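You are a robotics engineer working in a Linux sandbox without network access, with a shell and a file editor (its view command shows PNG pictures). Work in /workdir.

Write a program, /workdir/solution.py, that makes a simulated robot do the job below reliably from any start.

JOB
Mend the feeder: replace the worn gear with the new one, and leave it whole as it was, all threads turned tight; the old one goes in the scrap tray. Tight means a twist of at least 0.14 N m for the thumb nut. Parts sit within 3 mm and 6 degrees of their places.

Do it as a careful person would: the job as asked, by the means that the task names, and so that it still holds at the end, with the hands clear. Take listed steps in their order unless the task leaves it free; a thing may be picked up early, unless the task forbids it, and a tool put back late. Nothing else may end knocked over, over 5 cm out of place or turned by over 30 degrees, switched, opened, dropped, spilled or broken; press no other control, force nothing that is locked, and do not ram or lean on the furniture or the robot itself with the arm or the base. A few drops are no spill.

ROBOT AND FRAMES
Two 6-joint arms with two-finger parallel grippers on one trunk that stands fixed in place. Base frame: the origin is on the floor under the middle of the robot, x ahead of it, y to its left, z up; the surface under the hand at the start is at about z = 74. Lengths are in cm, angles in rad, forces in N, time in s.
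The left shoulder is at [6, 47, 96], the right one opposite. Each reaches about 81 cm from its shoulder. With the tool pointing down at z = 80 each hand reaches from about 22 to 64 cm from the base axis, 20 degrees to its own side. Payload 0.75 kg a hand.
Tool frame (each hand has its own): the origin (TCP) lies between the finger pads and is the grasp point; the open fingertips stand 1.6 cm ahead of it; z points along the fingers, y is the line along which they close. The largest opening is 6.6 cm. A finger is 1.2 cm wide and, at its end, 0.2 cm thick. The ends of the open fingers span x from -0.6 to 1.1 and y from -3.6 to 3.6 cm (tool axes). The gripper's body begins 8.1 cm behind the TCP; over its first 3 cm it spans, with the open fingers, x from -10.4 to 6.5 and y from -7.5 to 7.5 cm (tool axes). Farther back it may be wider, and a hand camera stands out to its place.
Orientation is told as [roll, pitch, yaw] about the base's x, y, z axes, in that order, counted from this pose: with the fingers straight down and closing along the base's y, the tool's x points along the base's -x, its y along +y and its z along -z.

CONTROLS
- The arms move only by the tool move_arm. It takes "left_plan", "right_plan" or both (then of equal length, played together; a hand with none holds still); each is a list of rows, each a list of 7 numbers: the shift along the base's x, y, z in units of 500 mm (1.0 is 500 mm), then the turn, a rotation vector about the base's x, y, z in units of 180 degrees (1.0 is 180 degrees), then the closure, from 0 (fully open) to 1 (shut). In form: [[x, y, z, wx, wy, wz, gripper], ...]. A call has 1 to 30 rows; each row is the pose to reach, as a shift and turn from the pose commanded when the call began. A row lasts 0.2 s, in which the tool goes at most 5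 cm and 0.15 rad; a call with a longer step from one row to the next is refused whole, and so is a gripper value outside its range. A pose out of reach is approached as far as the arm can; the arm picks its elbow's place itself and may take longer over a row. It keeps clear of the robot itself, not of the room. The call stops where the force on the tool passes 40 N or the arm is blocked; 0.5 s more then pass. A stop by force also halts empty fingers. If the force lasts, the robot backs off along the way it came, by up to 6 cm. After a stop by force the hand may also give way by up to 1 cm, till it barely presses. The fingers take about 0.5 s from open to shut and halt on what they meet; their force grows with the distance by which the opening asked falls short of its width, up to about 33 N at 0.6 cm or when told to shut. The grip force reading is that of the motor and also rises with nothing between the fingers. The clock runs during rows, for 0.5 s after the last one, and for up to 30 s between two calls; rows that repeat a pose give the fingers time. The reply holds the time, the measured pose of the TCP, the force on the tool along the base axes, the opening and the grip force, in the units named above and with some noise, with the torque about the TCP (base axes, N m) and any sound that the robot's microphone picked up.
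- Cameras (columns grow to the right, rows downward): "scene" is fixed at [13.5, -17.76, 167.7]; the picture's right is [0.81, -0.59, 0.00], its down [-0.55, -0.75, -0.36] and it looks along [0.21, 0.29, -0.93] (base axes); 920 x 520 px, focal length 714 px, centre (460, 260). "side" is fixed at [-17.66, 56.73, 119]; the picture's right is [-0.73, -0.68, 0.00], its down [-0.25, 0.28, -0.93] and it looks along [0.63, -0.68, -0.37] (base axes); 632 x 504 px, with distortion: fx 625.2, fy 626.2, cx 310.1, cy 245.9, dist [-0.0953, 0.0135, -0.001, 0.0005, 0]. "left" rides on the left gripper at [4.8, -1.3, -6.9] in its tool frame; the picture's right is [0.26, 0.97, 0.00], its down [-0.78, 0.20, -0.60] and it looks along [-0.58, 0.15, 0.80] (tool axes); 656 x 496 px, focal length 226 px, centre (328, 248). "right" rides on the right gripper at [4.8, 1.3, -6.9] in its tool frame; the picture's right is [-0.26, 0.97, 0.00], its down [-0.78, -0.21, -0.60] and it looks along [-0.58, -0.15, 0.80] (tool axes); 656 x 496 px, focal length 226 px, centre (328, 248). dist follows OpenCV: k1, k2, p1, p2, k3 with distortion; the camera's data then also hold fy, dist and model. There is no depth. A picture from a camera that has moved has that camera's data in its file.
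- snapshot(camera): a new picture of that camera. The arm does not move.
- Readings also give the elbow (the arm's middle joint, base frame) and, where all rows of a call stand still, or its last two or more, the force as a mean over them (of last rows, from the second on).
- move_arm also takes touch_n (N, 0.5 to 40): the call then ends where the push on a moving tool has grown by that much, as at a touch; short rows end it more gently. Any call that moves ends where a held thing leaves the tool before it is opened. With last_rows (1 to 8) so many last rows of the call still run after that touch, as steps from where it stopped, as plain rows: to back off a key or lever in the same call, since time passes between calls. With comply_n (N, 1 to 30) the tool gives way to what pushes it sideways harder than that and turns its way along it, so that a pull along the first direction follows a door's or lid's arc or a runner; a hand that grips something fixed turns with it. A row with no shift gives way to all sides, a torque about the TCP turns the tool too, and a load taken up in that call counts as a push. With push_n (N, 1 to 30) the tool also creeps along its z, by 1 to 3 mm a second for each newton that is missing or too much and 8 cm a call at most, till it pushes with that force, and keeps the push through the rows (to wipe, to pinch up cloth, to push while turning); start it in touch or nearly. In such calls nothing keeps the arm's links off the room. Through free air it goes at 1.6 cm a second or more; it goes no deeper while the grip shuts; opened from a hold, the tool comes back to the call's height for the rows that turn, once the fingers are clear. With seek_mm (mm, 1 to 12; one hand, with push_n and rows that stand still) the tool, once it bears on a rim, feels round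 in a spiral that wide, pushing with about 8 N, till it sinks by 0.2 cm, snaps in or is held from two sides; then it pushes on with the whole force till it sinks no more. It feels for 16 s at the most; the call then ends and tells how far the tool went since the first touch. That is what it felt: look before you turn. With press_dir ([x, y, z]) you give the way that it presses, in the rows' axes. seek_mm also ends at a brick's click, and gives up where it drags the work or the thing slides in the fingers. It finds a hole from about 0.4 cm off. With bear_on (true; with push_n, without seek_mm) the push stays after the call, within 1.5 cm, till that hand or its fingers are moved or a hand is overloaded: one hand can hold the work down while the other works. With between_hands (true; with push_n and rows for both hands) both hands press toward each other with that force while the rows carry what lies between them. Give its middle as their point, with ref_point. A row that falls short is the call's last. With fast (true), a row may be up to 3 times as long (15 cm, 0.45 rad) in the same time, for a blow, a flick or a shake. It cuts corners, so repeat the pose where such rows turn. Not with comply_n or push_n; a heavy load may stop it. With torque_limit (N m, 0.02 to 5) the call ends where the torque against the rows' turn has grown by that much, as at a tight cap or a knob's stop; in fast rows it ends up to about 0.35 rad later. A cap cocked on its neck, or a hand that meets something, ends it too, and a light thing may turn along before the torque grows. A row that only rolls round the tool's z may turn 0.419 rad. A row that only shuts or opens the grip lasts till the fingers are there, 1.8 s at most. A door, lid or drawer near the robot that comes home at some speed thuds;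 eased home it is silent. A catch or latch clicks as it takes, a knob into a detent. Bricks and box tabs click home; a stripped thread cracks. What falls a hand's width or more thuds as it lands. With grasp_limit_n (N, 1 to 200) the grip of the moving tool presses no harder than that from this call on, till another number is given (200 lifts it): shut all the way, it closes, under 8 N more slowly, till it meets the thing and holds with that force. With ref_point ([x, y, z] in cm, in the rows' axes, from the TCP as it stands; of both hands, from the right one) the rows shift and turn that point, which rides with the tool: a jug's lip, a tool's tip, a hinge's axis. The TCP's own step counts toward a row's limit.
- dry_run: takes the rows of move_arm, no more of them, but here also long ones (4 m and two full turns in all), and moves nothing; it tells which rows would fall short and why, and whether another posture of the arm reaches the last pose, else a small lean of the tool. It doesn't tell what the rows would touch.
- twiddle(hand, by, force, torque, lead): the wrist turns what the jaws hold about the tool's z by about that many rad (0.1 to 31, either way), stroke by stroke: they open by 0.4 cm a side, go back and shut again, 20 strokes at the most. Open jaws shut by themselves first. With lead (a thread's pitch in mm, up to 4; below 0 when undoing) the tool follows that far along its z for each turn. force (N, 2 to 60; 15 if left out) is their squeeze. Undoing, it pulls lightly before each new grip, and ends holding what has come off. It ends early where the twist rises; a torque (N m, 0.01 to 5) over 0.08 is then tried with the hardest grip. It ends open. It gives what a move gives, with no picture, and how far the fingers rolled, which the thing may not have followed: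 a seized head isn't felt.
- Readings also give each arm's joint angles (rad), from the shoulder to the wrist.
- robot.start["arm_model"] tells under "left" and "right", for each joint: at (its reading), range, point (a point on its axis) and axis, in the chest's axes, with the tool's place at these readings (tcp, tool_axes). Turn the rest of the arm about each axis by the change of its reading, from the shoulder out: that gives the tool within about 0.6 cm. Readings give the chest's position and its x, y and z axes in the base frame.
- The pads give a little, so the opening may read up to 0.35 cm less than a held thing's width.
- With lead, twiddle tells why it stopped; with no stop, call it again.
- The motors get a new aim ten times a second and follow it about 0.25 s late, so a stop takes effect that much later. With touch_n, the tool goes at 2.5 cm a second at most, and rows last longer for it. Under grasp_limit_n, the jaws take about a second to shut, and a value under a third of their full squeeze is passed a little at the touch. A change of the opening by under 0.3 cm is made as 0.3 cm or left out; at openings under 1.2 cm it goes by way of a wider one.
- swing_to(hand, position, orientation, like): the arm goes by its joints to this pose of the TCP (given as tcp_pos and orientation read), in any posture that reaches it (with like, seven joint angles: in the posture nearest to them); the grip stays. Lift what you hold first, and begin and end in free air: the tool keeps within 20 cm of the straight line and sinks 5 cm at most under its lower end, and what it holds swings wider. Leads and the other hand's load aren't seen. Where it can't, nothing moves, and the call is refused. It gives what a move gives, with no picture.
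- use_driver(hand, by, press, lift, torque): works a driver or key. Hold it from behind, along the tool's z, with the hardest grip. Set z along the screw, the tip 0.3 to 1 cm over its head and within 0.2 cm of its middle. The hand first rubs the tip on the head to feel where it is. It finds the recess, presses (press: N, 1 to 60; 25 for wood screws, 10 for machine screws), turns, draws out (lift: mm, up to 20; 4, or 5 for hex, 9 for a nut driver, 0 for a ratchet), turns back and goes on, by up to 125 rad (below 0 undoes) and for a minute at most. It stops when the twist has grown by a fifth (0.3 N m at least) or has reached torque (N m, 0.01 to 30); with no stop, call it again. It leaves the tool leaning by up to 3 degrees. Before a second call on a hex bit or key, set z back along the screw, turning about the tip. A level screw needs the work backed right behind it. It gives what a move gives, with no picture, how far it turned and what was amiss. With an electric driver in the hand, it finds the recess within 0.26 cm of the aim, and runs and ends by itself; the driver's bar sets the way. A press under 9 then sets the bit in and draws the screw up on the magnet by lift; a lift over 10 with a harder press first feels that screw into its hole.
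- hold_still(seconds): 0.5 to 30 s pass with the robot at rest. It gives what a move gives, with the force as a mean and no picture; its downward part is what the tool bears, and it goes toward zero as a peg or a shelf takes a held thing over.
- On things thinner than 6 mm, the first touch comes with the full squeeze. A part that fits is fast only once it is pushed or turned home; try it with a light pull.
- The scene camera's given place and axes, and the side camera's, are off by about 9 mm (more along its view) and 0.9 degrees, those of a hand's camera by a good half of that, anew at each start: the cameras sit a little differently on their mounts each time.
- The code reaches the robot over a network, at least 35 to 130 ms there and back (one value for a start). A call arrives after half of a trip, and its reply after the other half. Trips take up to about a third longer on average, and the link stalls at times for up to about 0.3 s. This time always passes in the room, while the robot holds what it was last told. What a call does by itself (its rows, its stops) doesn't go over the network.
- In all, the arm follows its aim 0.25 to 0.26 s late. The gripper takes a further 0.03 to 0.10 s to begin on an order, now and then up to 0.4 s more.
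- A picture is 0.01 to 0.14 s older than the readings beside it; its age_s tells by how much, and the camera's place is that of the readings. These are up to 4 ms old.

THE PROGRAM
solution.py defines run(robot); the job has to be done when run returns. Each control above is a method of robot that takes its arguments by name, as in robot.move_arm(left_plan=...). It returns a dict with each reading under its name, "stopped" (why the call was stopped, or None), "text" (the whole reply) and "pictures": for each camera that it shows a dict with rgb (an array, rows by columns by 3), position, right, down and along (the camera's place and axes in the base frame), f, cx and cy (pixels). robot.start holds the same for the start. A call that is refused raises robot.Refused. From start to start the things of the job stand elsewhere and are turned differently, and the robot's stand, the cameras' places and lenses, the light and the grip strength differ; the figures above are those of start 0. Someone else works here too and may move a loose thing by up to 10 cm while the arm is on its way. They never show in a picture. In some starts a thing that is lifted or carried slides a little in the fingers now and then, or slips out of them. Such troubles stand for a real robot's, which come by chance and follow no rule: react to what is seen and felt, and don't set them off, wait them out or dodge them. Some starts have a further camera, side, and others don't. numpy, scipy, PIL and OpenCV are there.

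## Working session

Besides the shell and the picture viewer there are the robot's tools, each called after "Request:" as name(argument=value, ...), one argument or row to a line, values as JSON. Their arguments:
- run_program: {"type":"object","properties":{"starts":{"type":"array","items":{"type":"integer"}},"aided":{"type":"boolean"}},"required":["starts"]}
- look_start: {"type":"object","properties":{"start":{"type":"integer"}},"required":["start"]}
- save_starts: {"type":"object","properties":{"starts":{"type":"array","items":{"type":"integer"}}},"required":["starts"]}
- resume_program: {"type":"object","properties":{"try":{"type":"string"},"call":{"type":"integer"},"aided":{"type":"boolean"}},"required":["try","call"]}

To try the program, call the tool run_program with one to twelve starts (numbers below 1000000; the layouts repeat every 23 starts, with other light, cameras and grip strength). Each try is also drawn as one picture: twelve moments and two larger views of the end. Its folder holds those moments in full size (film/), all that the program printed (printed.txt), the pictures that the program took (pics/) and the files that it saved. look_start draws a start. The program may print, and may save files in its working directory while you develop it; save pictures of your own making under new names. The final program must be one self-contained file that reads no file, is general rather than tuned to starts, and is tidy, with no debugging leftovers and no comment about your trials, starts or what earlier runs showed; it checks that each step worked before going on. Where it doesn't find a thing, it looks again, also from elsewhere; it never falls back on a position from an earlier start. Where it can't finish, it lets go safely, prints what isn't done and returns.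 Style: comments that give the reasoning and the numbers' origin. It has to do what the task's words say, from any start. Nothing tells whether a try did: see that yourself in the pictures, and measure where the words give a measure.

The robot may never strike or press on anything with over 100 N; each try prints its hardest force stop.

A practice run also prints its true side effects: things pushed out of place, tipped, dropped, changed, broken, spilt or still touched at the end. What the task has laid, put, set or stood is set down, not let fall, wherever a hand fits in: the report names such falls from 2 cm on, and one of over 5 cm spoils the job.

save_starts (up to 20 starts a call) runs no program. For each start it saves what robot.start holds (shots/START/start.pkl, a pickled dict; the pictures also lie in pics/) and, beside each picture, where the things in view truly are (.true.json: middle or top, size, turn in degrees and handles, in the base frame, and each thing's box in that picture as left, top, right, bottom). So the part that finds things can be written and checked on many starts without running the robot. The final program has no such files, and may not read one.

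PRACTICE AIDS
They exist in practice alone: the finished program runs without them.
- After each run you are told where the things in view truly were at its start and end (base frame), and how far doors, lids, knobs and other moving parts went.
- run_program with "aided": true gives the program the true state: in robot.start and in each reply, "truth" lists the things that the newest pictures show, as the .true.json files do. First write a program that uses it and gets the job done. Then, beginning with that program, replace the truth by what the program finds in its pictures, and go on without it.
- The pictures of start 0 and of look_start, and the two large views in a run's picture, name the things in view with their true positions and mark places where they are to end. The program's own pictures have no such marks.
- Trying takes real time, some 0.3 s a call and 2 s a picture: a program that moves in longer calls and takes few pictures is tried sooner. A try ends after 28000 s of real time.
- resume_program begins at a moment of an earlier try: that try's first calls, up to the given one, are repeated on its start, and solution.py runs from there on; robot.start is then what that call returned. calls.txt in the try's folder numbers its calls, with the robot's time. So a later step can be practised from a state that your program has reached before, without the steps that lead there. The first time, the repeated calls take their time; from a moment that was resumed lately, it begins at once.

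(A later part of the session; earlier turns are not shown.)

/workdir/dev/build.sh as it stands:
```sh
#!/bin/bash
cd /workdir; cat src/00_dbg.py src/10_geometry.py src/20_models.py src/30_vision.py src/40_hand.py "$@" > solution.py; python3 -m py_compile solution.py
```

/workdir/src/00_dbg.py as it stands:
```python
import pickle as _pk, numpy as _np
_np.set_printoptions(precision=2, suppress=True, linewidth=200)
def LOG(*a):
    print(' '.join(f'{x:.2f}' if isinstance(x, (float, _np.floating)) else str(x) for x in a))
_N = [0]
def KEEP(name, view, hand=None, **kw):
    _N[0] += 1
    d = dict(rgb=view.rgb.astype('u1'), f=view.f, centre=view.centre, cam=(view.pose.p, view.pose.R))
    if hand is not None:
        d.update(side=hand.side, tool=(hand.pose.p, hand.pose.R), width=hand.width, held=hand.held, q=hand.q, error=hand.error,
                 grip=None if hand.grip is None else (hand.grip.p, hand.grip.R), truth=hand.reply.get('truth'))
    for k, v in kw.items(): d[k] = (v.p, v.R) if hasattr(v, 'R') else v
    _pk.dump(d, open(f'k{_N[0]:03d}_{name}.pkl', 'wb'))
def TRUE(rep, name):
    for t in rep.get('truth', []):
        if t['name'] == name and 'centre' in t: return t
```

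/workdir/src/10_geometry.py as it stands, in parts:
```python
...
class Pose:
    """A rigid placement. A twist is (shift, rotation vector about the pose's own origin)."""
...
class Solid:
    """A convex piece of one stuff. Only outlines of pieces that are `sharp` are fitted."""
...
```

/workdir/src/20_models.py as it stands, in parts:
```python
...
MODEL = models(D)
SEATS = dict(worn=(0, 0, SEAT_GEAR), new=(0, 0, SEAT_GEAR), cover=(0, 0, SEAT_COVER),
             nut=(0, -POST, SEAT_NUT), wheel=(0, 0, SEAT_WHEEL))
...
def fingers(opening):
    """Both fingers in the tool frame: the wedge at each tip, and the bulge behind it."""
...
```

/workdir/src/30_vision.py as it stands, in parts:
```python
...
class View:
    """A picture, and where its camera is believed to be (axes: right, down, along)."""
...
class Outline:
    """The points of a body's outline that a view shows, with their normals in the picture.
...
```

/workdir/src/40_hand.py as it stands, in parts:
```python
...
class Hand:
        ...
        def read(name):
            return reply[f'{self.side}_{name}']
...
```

```bash
cd /workdir && ls runs/007_start6 runs/007_start6/* | head -80; cat runs/007_start6/printed.txt | cut -c1-260
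```

```text
runs/007_start6/calls.txt
runs/007_start6/film.png
runs/007_start6/k001_c1.pkl
runs/007_start6/k002_c2.pkl
runs/007_start6/k003_wheel_a.pkl
runs/007_start6/k004_wheel_b.pkl
runs/007_start6/k005_wheel_c.pkl
runs/007_start6/k006_wheel_d.pkl
runs/007_start6/k007_wheel_e.pkl
runs/007_start6/k008_wheel_over.pkl
runs/007_start6/k009_wheel_set.pkl
runs/007_start6/k010_wheel_3.pkl
runs/007_start6/k011_wheel_7.pkl
runs/007_start6/k012_nut_a.pkl
runs/007_start6/k013_nut_b.pkl
runs/007_start6/k014_nut_c.pkl
runs/007_start6/k015_nut_d.pkl
runs/007_start6/k016_nut_e.pkl
runs/007_start6/k017_nut_over.pkl
runs/007_start6/k018_nut_set.pkl
runs/007_start6/k019_nut_3.pkl
runs/007_start6/k020_nut_7.pkl
runs/007_start6/k021_cover_a.pkl
runs/007_start6/k022_cover_b.pkl
runs/007_start6/k023_cover_c.pkl
runs/007_start6/k024_cover_d.pkl
runs/007_start6/k025_cover_e.pkl
runs/007_start6/printed.txt
runs/007_start6/solution.py

runs/007_start6:
calls.txt
film
film.png
k001_c1.pkl
k002_c2.pkl
k003_wheel_a.pkl
k004_wheel_b.pkl
k005_wheel_c.pkl
k006_wheel_d.pkl
k007_wheel_e.pkl
k008_wheel_over.pkl
k009_wheel_set.pkl
k010_wheel_3.pkl
k011_wheel_7.pkl
k012_nut_a.pkl
k013_nut_b.pkl
k014_nut_c.pkl
k015_nut_d.pkl
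k016_nut_e.pkl
k017_nut_over.pkl
k018_nut_set.pkl
k019_nut_3.pkl
k020_nut_7.pkl
k021_cover_a.pkl
k022_cover_b.pkl
k023_cover_c.pkl
k024_cover_d.pkl
k025_cover_e.pkl
pics
printed.txt
solution.py

runs/007_start6/film:
00_0s.png
01_14s.png
02_25s.png
03_31s.png
04_41s.png
05_54s.png
06_65s.png
07_76s.png
08_210s.png
09_260s.png
10_288s.png
11_316s.png

runs/007_start6/pics:
000_left.json
000_left.png
fingers left 0.84 1.00 96 [ 0.51  0.43  0.17  0.   -0.   -0.  ]
fixed left 60 0.79 0.95 158 [ 0.06  1.32 -0.21] [ 2.75  2.36 -2.54]
fingers left 0.90 1.00 76 [ 0.03  0.01 -0.05  0.   -0.   -0.  ]
fixed left 6 0.83 0.96 194 [-0.06 -0.06 -0.03] [-0.1   0.19 -0.05]
fixed left 6 0.91 0.98 241 [ 0.05 -0.07  0.05] [-0.5  -0.15 -0.04]
fixed left 6 0.94 0.99 277 [-0.02  0.03 -0.  ] [-0.08  0.   -0.01]
place 0.03
fixed left 6 0.91 0.98 285 [-0.01 -0.04  0.01] [-0.01  0.05 -0.01]
  dn t 20.90 p [ 0.11 -0.06 11.3 ] lean [ 0.31 -0.35] F [ 1.3 -1.7  2.5] T [0.02 0.15 0.06] w 4.40 0.00 []
  dn t 21.80 p [ 0.04 -0.   10.61] lean [-0.1   0.07] F [-2.2  2.9  2.2] T [ 0.06  0.12 -0.03] w 4.40 0.00 []
  dn t 22.50 p [ 0.07  0.02 10.5 ] lean [-0.1   0.08] F [-4.8  4.6  1.2] T [-0.03  0.07 -0.03] w 4.40 0.10 []
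  dn t 23.40 p [ 0.09 -0.   10.5 ] lean [0.   0.02] F [-4.   4.   0.7] T [ 0.    0.14 -0.08] w 4.40 0.10 []
trim 0.07
fixed left 6 0.89 0.98 306 [ 0.03  0.02 -0.01] [ 0.04  0.03 -0.05]
shut t 29.60 p [-0.02 -0.   10.35] lean [-0.17  0.05] F [-0.09  0.96  1.35] T [-0.13  0.07 -0.04] w 3.07 32.50 []
fixed left 6 0.92 0.98 258 [-0.02 -0.02  0.02] [-0.02 -0.02 -0.08]
  pull t 30.50 p [-0.02  0.01 10.33] lean [-0.08  0.06] F [ 8.  -6.1  1.9] T [ 0.04  0.29 -0.05] w 3.07 32.80 []
  pull t 31.30 p [-0.02 -0.   10.33] lean [-0.18  0.01] F [ 0.1  0.1 -3.4] T [-0.17  0.02 -0.06] w 3.07 32.80 []
  pull t 32.10 p [-0.02  0.01 10.32] lean [-0.12  0.06] F [10.1 -9.1 -1.2] T [-0.01  0.31 -0.04] w 3.07 33.10 []
  pull t 32.90 p [-0.02 -0.   10.33] lean [-0.12  0.05] F [ 3.9 -1.6 -6.3] T [-0.17  0.06 -0.07] w 3.07 33.20 []
  pull t 33.80 p [-0.03  0.01 10.32] lean [-0.12 -0.05] F [ 12.6 -10.7  -3.3] T [ 0.2   0.24 -0.04] w 3.07 33.00 []
  pull t 34.70 p [-0.03 -0.   10.32] lean [-0.13 -0.06] F [ 5.  -4.5 -8.9] T [-0.04  0.04  0.02] w 3.07 32.80 []
  pull t 35.50 p [-0.03  0.02 10.31] lean [-0.02 -0.06] F [ 14.8 -12.2  -8.8] T [-0.01  0.38 -0.07] w 3.07 33.30 []
  pull t 36.30 p [-0.03 -0.   10.31] lean [-0.02 -0.06] F [  8.2  -7.4 -13. ] T [ 0.05 -0.05 -0.01] w 3.07 33.10 []
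  pull t 37.10 p [-0.03  0.01 10.31] lean [-0.02 -0.06] F [ 11.1 -10.  -13. ] T [ 0.06  0.04 -0.01] w 3.07 33.00 []
  pull t 38.10 p [-0.04 -0.   10.31] lean [-0.02 -0.06] F [  8.5  -9.  -16.4] T [ 0.04 -0.06 -0.03] w 3.07 33.20 []
  pull t 39.00 p [-0.04  0.01 10.3 ] lean [-0.01 -0.17] F [ 11.6 -10.9 -16.7] T [0.07 0.04 0.04] w 3.07 33.00 []
  pull t 39.80 p [-0.04  0.02 10.52] lean [-0.   -0.18] F [ 3.9 -4.  -3.2] T [-0.08 -0.1  -0.02] w 3.07 33.10 ['heard: pop']
  pull t 40.50 p [ 0.08 -0.1  12.26] lean [ 0.98 -1.  ] F [-0.3 -0.1 -3.8] T [-0.07 -0.08 -0.02] w 3.07 33.20 []
   true wheel (array([ 0.1, -0.1, 11.2]), -90.0, 1)
  up t 41.40 p [ 0.06 -0.08 12.31] lean [ 0.88 -0.9 ] F [ 0.6  0.3 -4.3] T [-0.08 -0.09 -0.04] w 3.07 32.20 []
  up t 42.20 p [ 0.13 -0.16 12.91] lean [ 0.76 -0.89] F [-2.7  1.8 -3.4] T [-0.03 -0.05 -0.01] w 3.07 33.00 []
  up t 43.00 p [ 0.04 -0.14 12.81] lean [ 0.66 -0.88] F [ 5.6 -5.  -2.4] T [-0.03 -0.06  0.1 ] w 3.07 33.20 []
  up t 43.90 p [-0.03 -0.03 12.98] lean [ 0.39 -0.58] F [ 2.  -2.  -3.1] T [ 0.14  0.   -0.06] w 3.07 33.20 []
  up t 44.60 p [ 0.03 -0.08 13.44] lean [ 0.78 -0.89] F [ 1.7 -1.8 -3.9] T [-0.03 -0.09 -0.09] w 3.07 33.00 []
  up t 45.50 p [-0.   -0.03 13.57] lean [ 0.65 -0.76] F [-0.3 -0.1 -5.8] T [-0.02 -0.11 -0.09] w 3.07 32.40 []
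   true wheel (array([ 0. ,  0. , 12.5]), -90.0, 1)
fixed left 6 0.95 1.00 234 [-0.01  0.03  0.03] [-0.14 -0.12 -0.  ]
fixed left 6 0.70 0.81 200 [-0.02 -0.18  0.11] [0.42 0.17 0.57]
  dn t 54.60 p [-10.04  -2.97   1.9 ] lean [-0.08  0.05] F [-5.6  7.   1.8] T [ 0.06  0.   -0.09] w 3.07 33.30 []
  dn t 55.40 p [-9.92 -3.08  1.83] lean [ 0.15 -0.23] F [-6.2  5.5  4.3] T [0.14 0.11 0.05] w 3.07 33.20 []
  dn t 56.20 p [-9.89 -3.1   1.84] lean [-0.07 -0.21] F [-6.6  8.1  9.3] T [-0.03 -0.26 -0.06] w 3.07 33.10 []
   true wheel (array([-9.9, -3.1,  0.8]), -90.0, 0)
fixed left 6 0.65 0.86 131 [ 0.1   0.01 -0.05] [0.2  0.79 0.46]
   true wheel (array([-9.9, -3.1,  0.8]), -90.0, 0)
fixed left 6 0.77 0.91 275 [ 0.04 -0.03 -0.12] [ 0.19 -0.   -0.19]
fixed left 6 0.90 0.98 388 [0.04 0.05 0.01] [ 0.04  0.01 -0.09]
fixed left 6 0.94 0.99 311 [-0.05 -0.04  0.02] [ 0.03 -0.04  0.05]
place 0.03
fixed left 6 0.94 0.99 324 [ 0.01 -0.01 -0.01] [ 0.06 -0.04  0.  ]
  dn t 74.50 p [-0.01 -3.26 10.92] lean [ 0.03 -0.07] F [ 11.6 -11.8  -1.6] T [ 0.1   0.05 -0.09] w 3.19 0.00 []
  dn t 75.30 p [ 0.07 -3.3  10.58] lean [0.17 0.  ] F [-5.7  5.5  0.3] T [-0.06  0.05 -0.02] w 3.19 0.00 []
  dn t 76.10 p [ 0.03 -3.32 10.19] lean [ 0.16 -0.15] F [ 1.4 -2.   3.3] T [0.11 0.03 0.06] w 3.19 0.00 []
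  dn t 77.00 p [-0.11 -3.21  9.62] lean [-0.49  0.4 ] F [-5.5  5.6  1.4] T [ 0.11  0.05 -0.01] w 3.19 0.10 []
trim 0.02
fixed left 6 0.94 0.97 317 [-0.01  0.    0.02] [0.07 0.03 0.02]
twiddle t 154.20 p [ 0.35 -2.91  8.28] lean [-0.96  0.62] F [-2.43  2.06 -0.17] T [ 0.09 -0.04  0.07] w 6.60 0.00 ['fingers rolled: -3.072', 'strokes: 5']
   true nut (array([ 0. , -3.3,  8.7]), 77.0, 0)
twiddle t 209.50 p [ 0.24 -3.    7.6 ] lean [-1.25  0.32] F [-8.5  8.2  1.7] T [-0.14 -0.02 -0.37] w 4.12 20.20 ['fingers rolled: -0.052', 'strokes: 3', 'stopped: the arm has no room for the strokes']
   true nut (array([ 0. , -3.3,  8.7]), 77.0, 0)
twiddle t 259.70 p [ 1.8  -4.4   9.04] lean [ 1.79 -2.66] F [-0.45 -0.12 -3.43] T [-0.24 -0.38 -0.02] w 0.00 25.90 ['fingers rolled: 0.0', 'strokes: 1', 'stopped: the grip shut on nothing']
   true nut (array([ 0. , -3.3,  8.8]), -173.0, 0)
fixed left 6 0.97 1.00 90 [-0.07 -0.02  0.03] [ 0.28  0.   -0.01]
  up t 260.90 p [ 1.85 -4.38  9.14] lean [ 1.16 -3.02] F [ 4.6 -4.4 -8.1] T [-0.26 -0.4   0.11] w 0.00 25.80 []
  up t 261.70 p [ 1.82 -4.35  9.15] lean [ 1.1  -3.11] F [ 17.3 -16.7  -6. ] T [-0.08 -0.17  0.1 ] w 0.00 26.10 []
  up t 262.50 p [ 1.79 -4.34  9.26] lean [ 1.   -3.01] F [ 11.4 -11.6  -8.4] T [-0.37 -0.34  0.08] w 0.00 25.80 []
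  up t 263.30 p [ 1.78 -4.33  9.3 ] lean [ 0.9  -2.95] F [  9.5  -9.4 -11.7] T [-0.41 -0.37  0.07] w 0.00 26.20 []
  up t 264.10 p [ 1.79 -4.34  9.32] lean [ 0.91 -2.97] F [ 13.6 -12.2 -12. ] T [-0.43 -0.43 -0.06] w 0.00 25.50 []
   true nut (array([ 0. , -3.3,  8.8]), -173.0, 0)
fixed left 6 0.97 1.00 94 [-0.01 -0.04 -0.01] [ 0.21 -0.09 -0.07]
fixed left 6 0.59 0.67 182 [ 0.1   0.   -0.01] [-0.35 -0.57 -0.22]
  dn t 283.40 p [-9.05  3.13  1.67] lean [-0.02 -0.29] F [-3.8  4.7  1.3] T [-0.08 -0.05 -0.01] w 0.00 25.80 []
  dn t 284.20 p [-9.09  3.18  1.63] lean [-0.08 -0.11] F [-6.6  8.   8.5] T [-0.09 -0.05  0.02] w 0.00 26.00 []
   true nut (array([ 0. , -3.3,  8.7]), 126.0, 0)
fixed left 6 0.68 0.69 155 [-0.03  0.    0.  ] [-0.18 -0.18  0.14]
   true nut (array([ 0. , -3.3,  8.7]), 126.0, 0)
fixed left 6 0.73 0.75 175 [-0.01  0.02 -0.03] [-0.09 -0.02  0.05]
fixed left 6 0.81 0.98 200 [-0.01  0.05 -0.01] [-0.22  0.15  0.08]
fixed left 6 0.89 0.95 311 [-0.07  0.08  0.08] [-0.23  0.06  0.28]
place 0.01
fixed left 6 0.89 0.93 312 [0.   0.   0.02] [-0.21 -0.1   0.1 ]
  dn t 296.80 p [-0.15  0.16 10.08] lean [-0.18  0.08] F [ 1.1 -2.1  2.6] T [ 0.03  0.12 -0.05] w 4.80 0.00 []
  dn t 297.60 p [-0.07  0.11  9.84] lean [-0.24  0.25] F [-8.2  8.6  1. ] T [-0.04  0.09 -0.06] w 4.80 0.00 []
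  dn t 298.50 p [-0.06  0.05  9.51] lean [-0.16 -0.02] F [-2.2  1.4  2.1] T [-0.05 -0.03  0.08] w 4.80 0.20 []
  dn t 299.30 p [-0.01  0.    9.21] lean [-0.08 -0.14] F [ 1.3 -0.9  2.3] T [ 0.04  0.14 -0.02] w 4.80 0.10 []
  dn t 300.10 p [-0.08  0.08  8.95] lean [-0.09 -0.02] F [ 2.  -1.7  2.8] T [ 0.05  0.1  -0.06] w 4.80 0.00 []
trim 0.13
fixed left 6 0.88 0.90 334 [-0.04  0.01 -0.01] [-0.16  0.04  0.11]
shut t 306.20 p [0.05 0.03 8.74] lean [ 0.2  -0.12] F [ 2.49 -2.13  3.71] T [ 0.13  0.14 -0.05] w 3.32 33.10 []
fixed left 6 0.93 0.93 161 [-0.03 -0.02 -0.  ] [ 0.36 -0.28 -0.39]
  up t 307.20 p [-0.02  0.04  8.8 ] lean [-0.08 -0.16] F [ 3.6 -2.8 -7.5] T [-0.02 -0.16 -0.03] w 3.32 32.80 []
  up t 308.00 p [-0.04  0.03  8.8 ] lean [-0.12 -0.15] F [  0.   -1.  -15.6] T [ 0.01 -0.23 -0.04] w 3.32 32.60 []
  up t 308.80 p [-0.04  0.03  8.81] lean [-0.14 -0.14] F [ -0.7   0.4 -18.1] T [-0.07 -0.29 -0.07] w 3.32 32.80 []
  up t 309.60 p [-0.07  0.02  8.89] lean [-0.25 -0.03] F [  0.6  -0.6 -20.5] T [-0.09 -0.32 -0.01] w 3.32 33.10 []
  up t 310.40 p [-0.07  0.02  8.89] lean [-0.25 -0.03] F [  4.3  -3.6 -23.9] T [-0.16 -0.39 -0.12] w 3.32 32.60 []
  up t 311.20 p [-0.08  0.02  8.9 ] lean [-0.25 -0.02] F [  3.7  -3.2 -27.2] T [-0.24 -0.38 -0.11] w 3.32 32.80 []
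  up t 312.00 p [-0.08  0.03  8.9 ] lean [-0.25  0.03] F [  7.5  -7.1 -30.4] T [-0.35 -0.39 -0.17] w 3.32 32.90 []
  up t 312.80 p [-0.09  0.03  8.92] lean [-0.31  0.09] F [  6.4  -5.4 -33.6] T [-0.44 -0.28 -0.12] w 3.32 32.50 []
  up t 313.60 p [-0.08  0.05  9.04] lean [-0.41  0.21] F [  8.4  -8.3 -31.9] T [-0.4  -0.27 -0.09] w 3.35 33.40 []
   true cover (array([-0.1,  0. ,  7.7]), -90.0, 2)
fixed left 6 0.94 0.95 159 [-0.05 -0.04 -0.01] [ 0.33 -0.3  -0.33]
STOPPED stopped in row 4 (left hand): the held thing left the tool; the commanded pose is now the measured one time_s: 315.5
left_tcp_pos: [45.64, 13.91, 88.48]
left_orientation: [-0.066, 0.045, -1.634]
left_wrist_force: [-8.8, 7.5, -0.1]
left_wrist_torque: [-0.03, -0.05, -0.06]
left_width: 0.0
left_grip_force
Traceback (most recent call last):
  File "solution.py", line 720, in run
    grab('cover',0.12,4.8); H.set_opening(-1); st('shut'); took('cover'); see('cover_d'); up(3.0); tr('cover'); see('cover_e'); park('cover',spots[2],0.12)
                                                                                                                                ~~~~^^^^^^^^^^^^^^^^^^^^^^^
  File "solution.py", line 694, in park
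    H.travel(pointing_down([*H.pose.p[:2],BENCH+14],Y),pointing_down([*p[:2],BENCH+14],Y),pointing_down(p+1.2*UP,Y)); see(n+'_over')
    ~~~~~~~~^^^^^^^^^^^^^^^^^^^^^^^^^^^^^^^^^^^^^^^^^^^^^^^^^^^^^^^^^^^^^^^^^^^^^^^^^^^^^^^^^^^^^^^^^^^^^^^^^^^^^^^^
  File "solution.py", line 624, in travel
    raise Trouble(f'the {self.side} arm was stopped on its way: {self.reply["stopped"]}')
<run_path>.Trouble: the left arm was stopped on its way: stopped in row 4 (left hand): the held thing left the tool; the commanded pose is now the measured one
```

View /workdir/runs/007_start6/film.png

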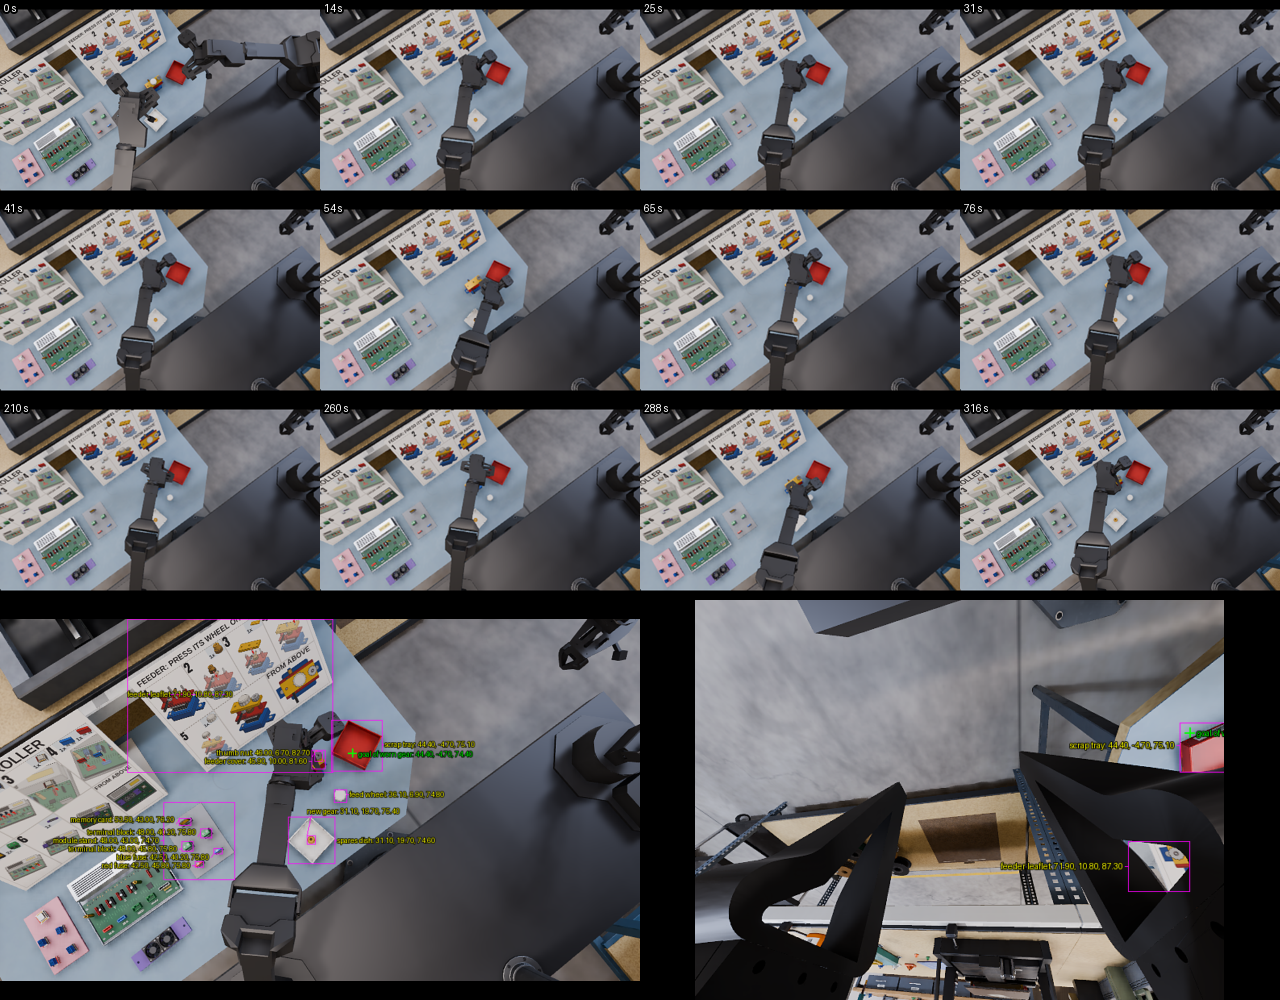

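```bash
cd /workdir && cat > dev/kv.py <<'EOF'
"""kv.py out cols scale crop files... : montage of k*.pkl; env OV=1 overlays the model"""
import sys, os, pickle, numpy as np, cv2
src=''.join(open('/workdir/src/'+f).read() for f in ['00_dbg.py','10_geometry.py','20_models.py','30_vision.py'])
exec(src)
def load(fn):
    d=pickle.load(open(fn,'rb'))
    p,R=d['cam']
    v=View(dict(rgb=d['rgb'],f=d['f'],cx=d['centre'][0]+.5,cy=d['centre'][1]+.5,position=p,right=R[:,0],down=R[:,1],along=R[:,2]))
    return d,v
if __name__=='__main__':
    out,cols,scale,crop=sys.argv[1],int(sys.argv[2]),float(sys.argv[3]),sys.argv[4]
    ims=[]
    for fn in sys.argv[5:]:
        d,v=load(fn)
        im=d['rgb'].copy()
        x0,y0,x1,y1=(0,0,im.shape[1],im.shape[0]) if crop=='-' else map(int,crop.split(','))
        im=cv2.resize(im[y0:y1,x0:x1],None,fx=scale,fy=scale,interpolation=cv2.INTER_CUBIC)
        if os.environ.get('OV'):
            bodies=[]
            if 'tool' in d: bodies.append((fingers(d['width']),Pose(*d['tool'])))
            if d.get('held'): bodies.append((MODEL[d['held']],Pose(*d['tool'])@Pose(*d['grip'])))
            if 'F' in d:
                F=Pose(*d['F']); bodies.append((MODEL['frame'],F))
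                for n in d.get('on',[]): bodies.append((MODEL[n],F@Pose(SEATS[n])))
            if 'part' in d: bodies.append((MODEL[d['name']],Pose(*d['part'])))
            for i,(m,p) in enumerate(bodies):
                m=[Solid(s.stuff,s.points,s.sharp or s.stuff=='steel') if isinstance(s,Solid) else s for s in m]
                try: o=Outline(v,m,p,bodies[:i]+bodies[i+1:],step=2.5)
                except Exception as e: continue
                for u in o.pixels:
                    cv2.circle(im,tuple(np.round(((u+.5)-[x0,y0])*scale-.5).astype(int).tolist()),0 if scale<3 else 1,(0,255,0),-1)
        cv2.putText(im,os.path.basename(fn)[:-4],(4,14),0,0.45,(255,255,0),1)
        ims.append(im)
    while len(ims)%cols: ims.append(ims[0]*0)
    cv2.imwrite(out,np.vstack([np.hstack(ims[i:i+cols]) for i in range(0,len(ims),cols)])[...,::-1])
EOF
R=runs/007_start6; python3 dev/kv.py v/a.png 3 2.2 200,90,460,320 $R/k003* $R/k005* $R/k007* $R/k008* $R/k009* $R/k010* $R/k012* $R/k014* $R/k021*; cat $R/calls.txt | sed -n 60,100p
```

```text
60 53.8 s move_arm
61 54.6 s move_arm
62 55.4 s move_arm
63 56.2 s move_arm
64 56.3 s snapshot
65 57.5 s move_arm
66 57.6 s snapshot
67 57.9 s snapshot
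68 59.1 s move_arm
69 59.1 s snapshot
70 60.5 s move_arm
71 60.6 s snapshot
72 62.1 s move_arm
73 63.1 s move_arm
74 65.1 s move_arm
75 65.2 s snapshot
76 66.2 s move_arm
77 67.0 s move_arm
78 67.8 s move_arm
79 68.6 s move_arm
80 69.5 s move_arm
81 70.3 s move_arm
82 71.1 s move_arm
83 71.9 s move_arm
84 72.7 s move_arm
85 73.5 s move_arm
86 73.6 s snapshot
87 74.5 s move_arm
88 75.3 s move_arm
89 76.1 s move_arm
90 77.0 s move_arm
91 77.8 s move_arm
92 78.6 s move_arm
93 78.7 s snapshot
94 154.2 s twiddle
95 154.3 s snapshot
96 209.5 s twiddle
97 209.6 s snapshot
98 259.7 s twiddle
99 259.8 s snapshot
100 259.9 s snapshot
```

View /workdir/v/a.png

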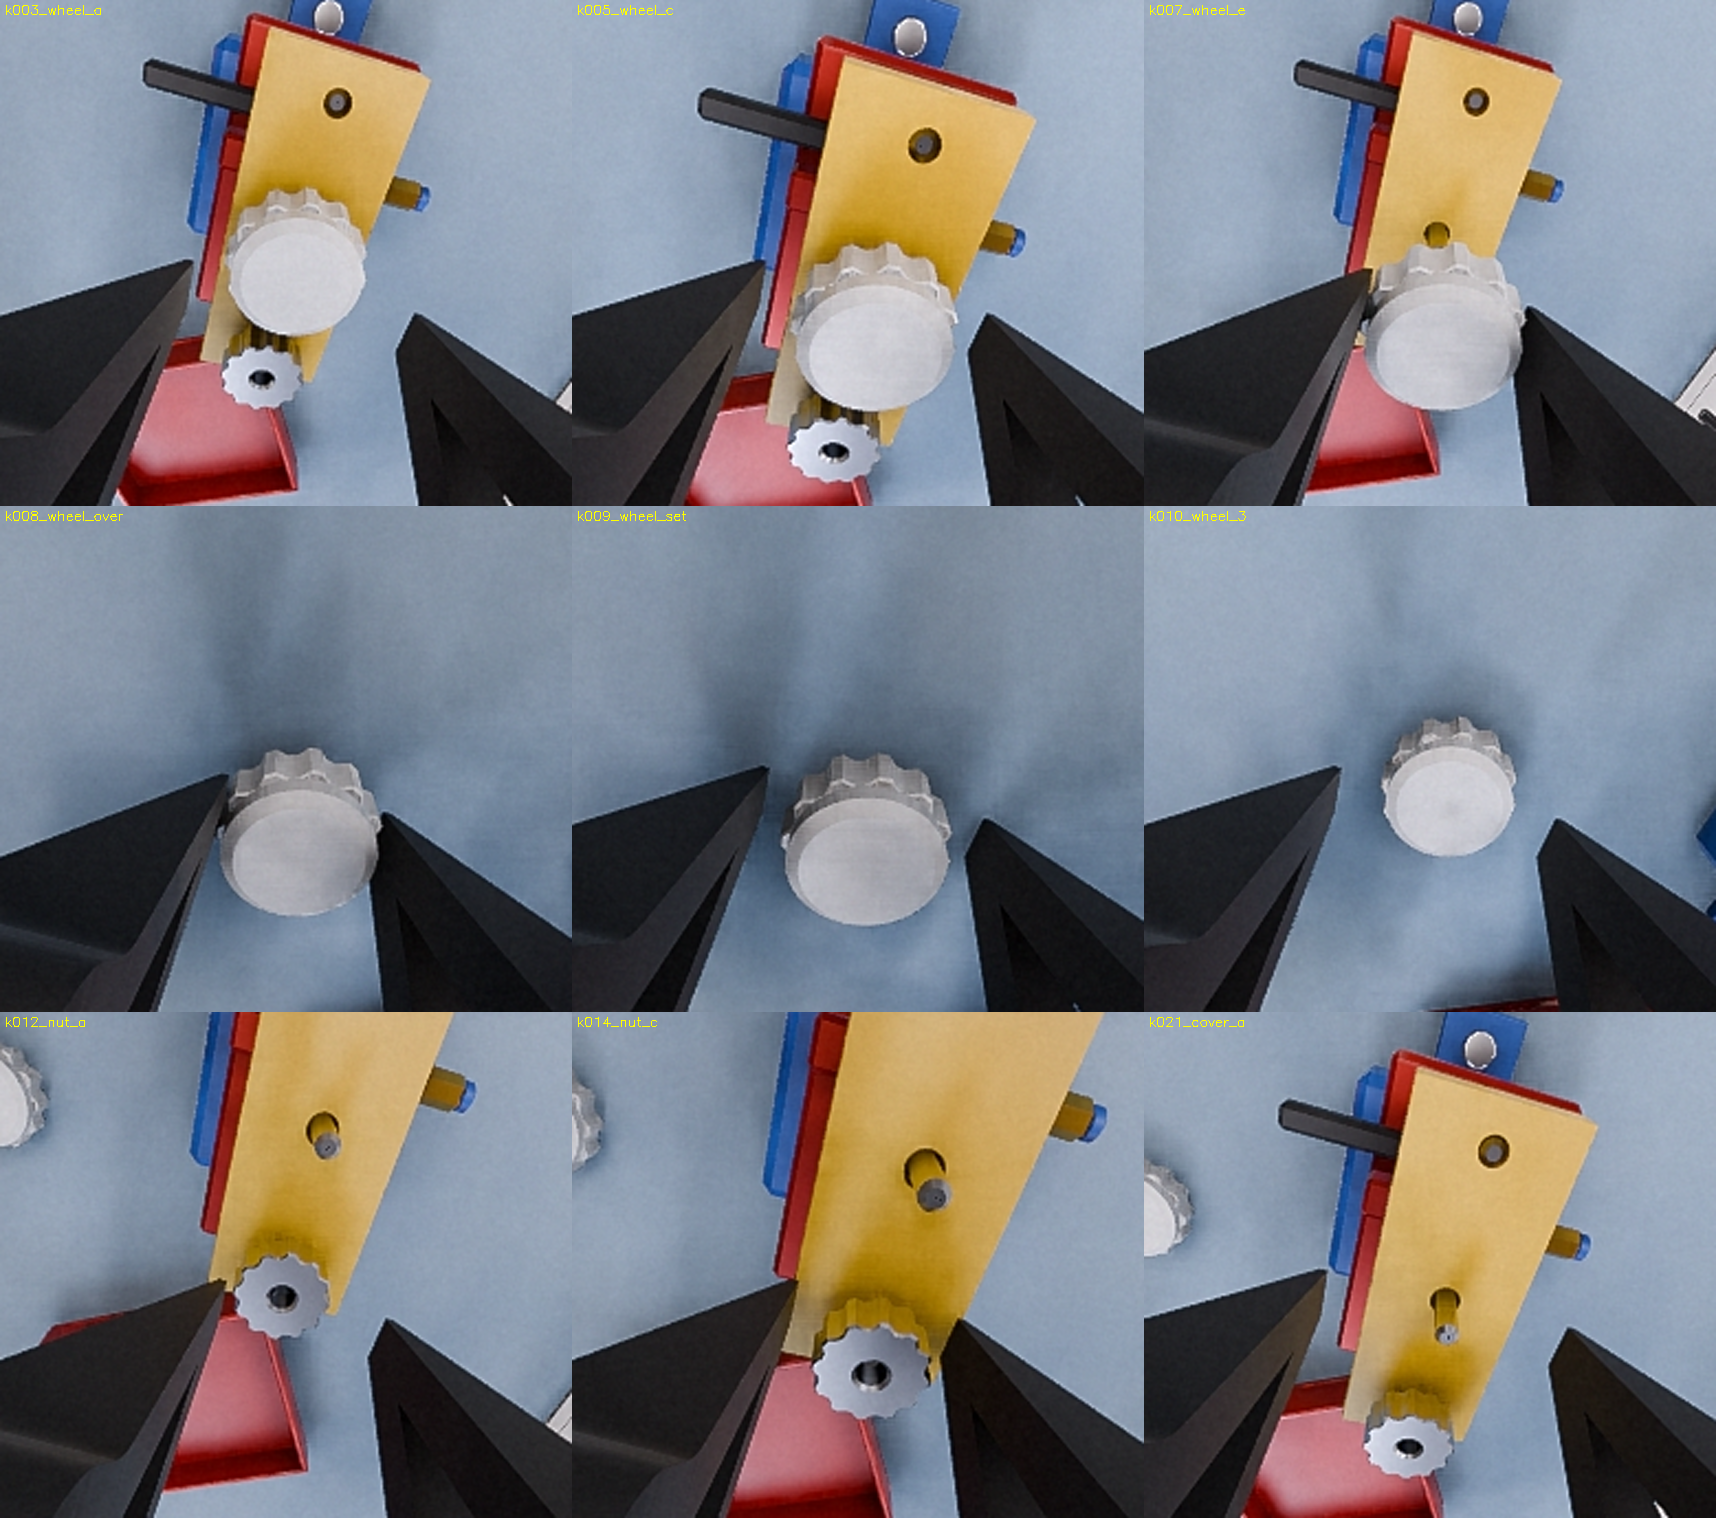

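```bash
cd /workdir && python3 - <<'EOF'
import pickle, numpy as np
np.set_printoptions(precision=3,suppress=True,linewidth=200)
s=pickle.load(open('shots/6/start.pkl','rb'))
for side in ('left','right'):
    m=s['arm_model'][side]
    for k in m: print(side,k,np.array(m[k]).tolist())
print(s.keys())
EOF
cat dev/e4.py; cat dev/t7.py; cat dev/plot.py
```

```text
left at [0.68417, 0.03683, 0.00017, 1.48248, -0.00035, 1.6434, 0.6805]
left range [[-3.05433, 3.05433], [-1.81514, 1.22173], [0.0, 0.0], [0.03491, 3.10669], [-3.05433, 3.05433], [-1.8326, 2.19911], [-3.05433, 3.05433]]
left point [[6.0, 47.0, -4.81], [6.0, 47.0, 0.0], [6.0, 47.0, 0.0], [11.47, 42.54, 29.76], [26.95, 29.92, 30.79], [34.69, 23.61, 31.3], [34.52, 23.75, 20.83]]
left axis [[0.0, 0.0, -1.0], [0.632, 0.775, 0.0], [0.0, 0.0, 0.0], [0.632, 0.775, 0.0], [-0.7739, 0.6312, -0.0515], [0.632, 0.775, 0.0003], [0.0161, -0.0135, 0.9998]]
left slides [False, False, False, False, False, False, False]
left tcp [34.37, 23.88, 11.33]
left tool_axes [[-0.9999, 0.0028, 0.0154], [0.003, 0.9999, 0.0135], [-0.0153, 0.0135, -0.9998]]
right at [0.97267, 0.61785, 0.0, 0.77196, 0.00262, 1.77535, 0.96447]
right range [[-3.05433, 3.05433], [-1.81514, 1.22173], [0.0, 0.0], [0.03491, 3.10669], [-3.05433, 3.05433], [-1.8326, 2.19911], [-3.05433, 3.05433]]
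right point [[6.0, -47.0, -4.8], [6.0, -47.0, 0.0], [6.0, -47.0, 0.0], [18.52, -28.63, 21.0], [29.6, -12.37, 24.6], [35.14, -4.24, 26.4], [34.98, -4.43, 15.93]]
right axis [[0.0, 0.0, 1.0], [-0.8264, 0.5632, 0.0], [0.0, 0.0, 0.0], [-0.8264, 0.5632, 0.0], [0.554, 0.8129, 0.18], [-0.8266, 0.5628, 0.0026], [-0.0154, -0.018, -0.9997]]
right slides [False, False, False, False, False, False, False]
right tcp [34.84, -4.6, 6.43]
right tool_axes [[-0.9999, -0.0076, 0.0148], [-0.0079, 0.9998, -0.0179], [-0.0147, -0.018, -0.9997]]
dict_keys(['stopped', 'text', 'time_s', 'left_tcp_pos', 'left_orientation', 'left_wrist_force', 'left_wrist_torque', 'left_width', 'left_grip_force', 'left_joint angles', 'left_elbow', 'right_tcp_pos', 'right_orientation', 'right_wrist_force', 'right_wrist_torque', 'right_width', 'right_grip_force', 'right_joint angles', 'right_elbow', 'chest position', 'chest axes', 'pictures', 'arm_model'])
def run(robot):
    c=np.array(thing(robot.start,'feed wheel')['centre'])
    side='left' if c[1]>2 else 'right'; sg=1 if side=='left' else -1
    other='right' if side=='left' else 'left'
    A=Arm(robot,side); O=Arm(robot,other); m=robot.start['arm_model'][side]
    O.goto([30,-sg*30,100],RR(),iters=1); A.last=O.last
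    cp=np.array([35,sg*12,95.]); cR=RR()
    A.rec(robot.swing_to(hand=side,position=list(cp),orientation=[0,0,0]),('cmd',cp,cR)); A.show('swing')
    rng=np.random.default_rng(1)
    for i in range(14):
        r=rng.uniform(42,58.5); a=rng.uniform(0.6,1.0); z=rng.uniform(88,92)
        P=np.array([6+r*np.cos(a),sg*(47-r*np.sin(a)),z]); R=RR(yaw=rng.choice([0,-90,90]))
        for k in range(6):
            p=P+(rng.uniform(-1,1,3)*[1,1,2.0] if k else 0)
            A.rel(p-cp,Rot.from_matrix(R@cR.T).as_rotvec()); cp,cR=p,R; LOG[-1]['tag']=('cmd',cp,cR)
    P=np.array([50,c[1]+12,90.]) if side=='left' else np.array([34,-5,90.])
    A.goto(P,RR(),g=1); P[2]=78; A.goto(P,RR()); A.show('over')
    for i in range(22):
        A.rel([0,0,-0.3],hold=2); A.show(f'down{i}'); LOG[-1]['tag']=('press',)
        if A.last['stopped'] or A.F[2]>25: break
    A.goto(P+[0,0,2],RR()); A.goto(P,RR()); A.show('over')
    A.rel([0,0,-5],step=0.3,touch_n=4); A.show('touch'); print(A.last['text'][:300])
    A.rel(n=3); A.show('still')
    A.rel(n=15,push_n=10); A.show('push10'); print(A.last['text'][:300])
    A.rel(n=3); A.show('still')
    A.rel(n=15,push_n=25); A.show('push25')
    A.rel(n=3); A.show('still')
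    for i in range(8): A.rel([0,0,0.5],hold=2); A.show('up')
    A.goto(P+[0,0,12],RR())
    save()
import sys; sys.path.insert(0,'dev')
from xlib import *
from plot import *
from PIL import Image
rows=[[] for j in range(6)]
for s,side in ((20,'left'),(7,'right')):
    L=pickle.load(open(f'runs/006_start{s}/log.pkl','rb')); m=pickle.load(open(f'shots/{s}/start.pkl','rb'))['arm_model'][side]
    def ik(p0,R0,q):
        for i in range(8):
            R,p,J=fk(m,q); q=q+np.linalg.solve(J,np.r_[p0-p,Rot.from_matrix(R0@R.T).as_rotvec()])
        return q
    L=[l for l in L if l['tag'] and l['tag'][0]=='cmd']
    Q=np.array([ik(np.array(l[side+'_tcp_pos']),ori2R(l[side+'_orientation']),qof(l,side)) for l in L])
    Qc=np.array([ik(l['tag'][1],l['tag'][2],qof(l,side)) for l in L])
    E=Qc-Q; dQ=np.diff(Q,axis=0); E=E[1:]; Q=Q[1:]
    print('first',(Qc[0]-ik(np.array(L[0][side+'_tcp_pos']),ori2R(L[0][side+'_orientation']),qof(L[0],side))).round(4))
    for j in range(6):
        up=dQ[:,j]>0.004; dn=dQ[:,j]<-0.004
        print(s,j,'up',E[up,j].mean().round(4),E[up,j].std().round(4),up.sum(),'dn',E[dn,j].mean().round(4),E[dn,j].std().round(4),dn.sum())
        im=np.full((230,960,3),255,np.uint8)
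        for k,X in enumerate((dQ[:,j],Q[:,2])):
          for i in range(len(E)):
            x=int(240+np.clip(X[i],-.08,.08)*2800) if k==0 else int(480+X[i]*280); cv2.circle(im,(x,int(115-E[i,j]*2500)),3,(200,0,0) if up[i] else (0,0,200) if dn[i] else (0,0,0),-1)
        for v in(-.04,-.02,0,.02,.04): cv2.line(im,(0,int(115-v*2500)),(960,int(115-v*2500)),(200,200,200) if v else (100,100,100),1)
        cv2.line(im,(240,0),(240,230),(100,100,100),1)
        rows[j].append(im)
Image.fromarray(np.vstack([np.hstack(r) for r in rows])).save('v/m.png')
import numpy as np, cv2
def plot(series,w=600,h=260,title=''):
    im=np.full((h,w,3),255,np.uint8); cols=[(200,0,0),(0,140,0),(0,0,220),(180,0,180),(0,150,150),(0,0,0)]
    allv=np.concatenate([np.asarray(s,float) for s in series]); lo,hi=allv.min(),allv.max()+1e-9
    Y=lambda v:int(h-10-(v-lo)/(hi-lo)*(h-30))
    if lo<0<hi: cv2.line(im,(0,Y(0)),(w,Y(0)),(200,200,200),1)
    for s,c in zip(series,cols):
        P=[(int(10+i*(w-20)/(len(s)-1)),Y(v)) for i,v in enumerate(s)]
        for a,b in zip(P,P[1:]): cv2.line(im,a,b,c,1,cv2.LINE_AA)
        for a in P: cv2.circle(im,a,2,c,-1)
    cv2.putText(im,f'{title} [{lo:.4g},{hi:.4g}]',(5,14),0,0.45,(0,0,0),1)
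    return im
```

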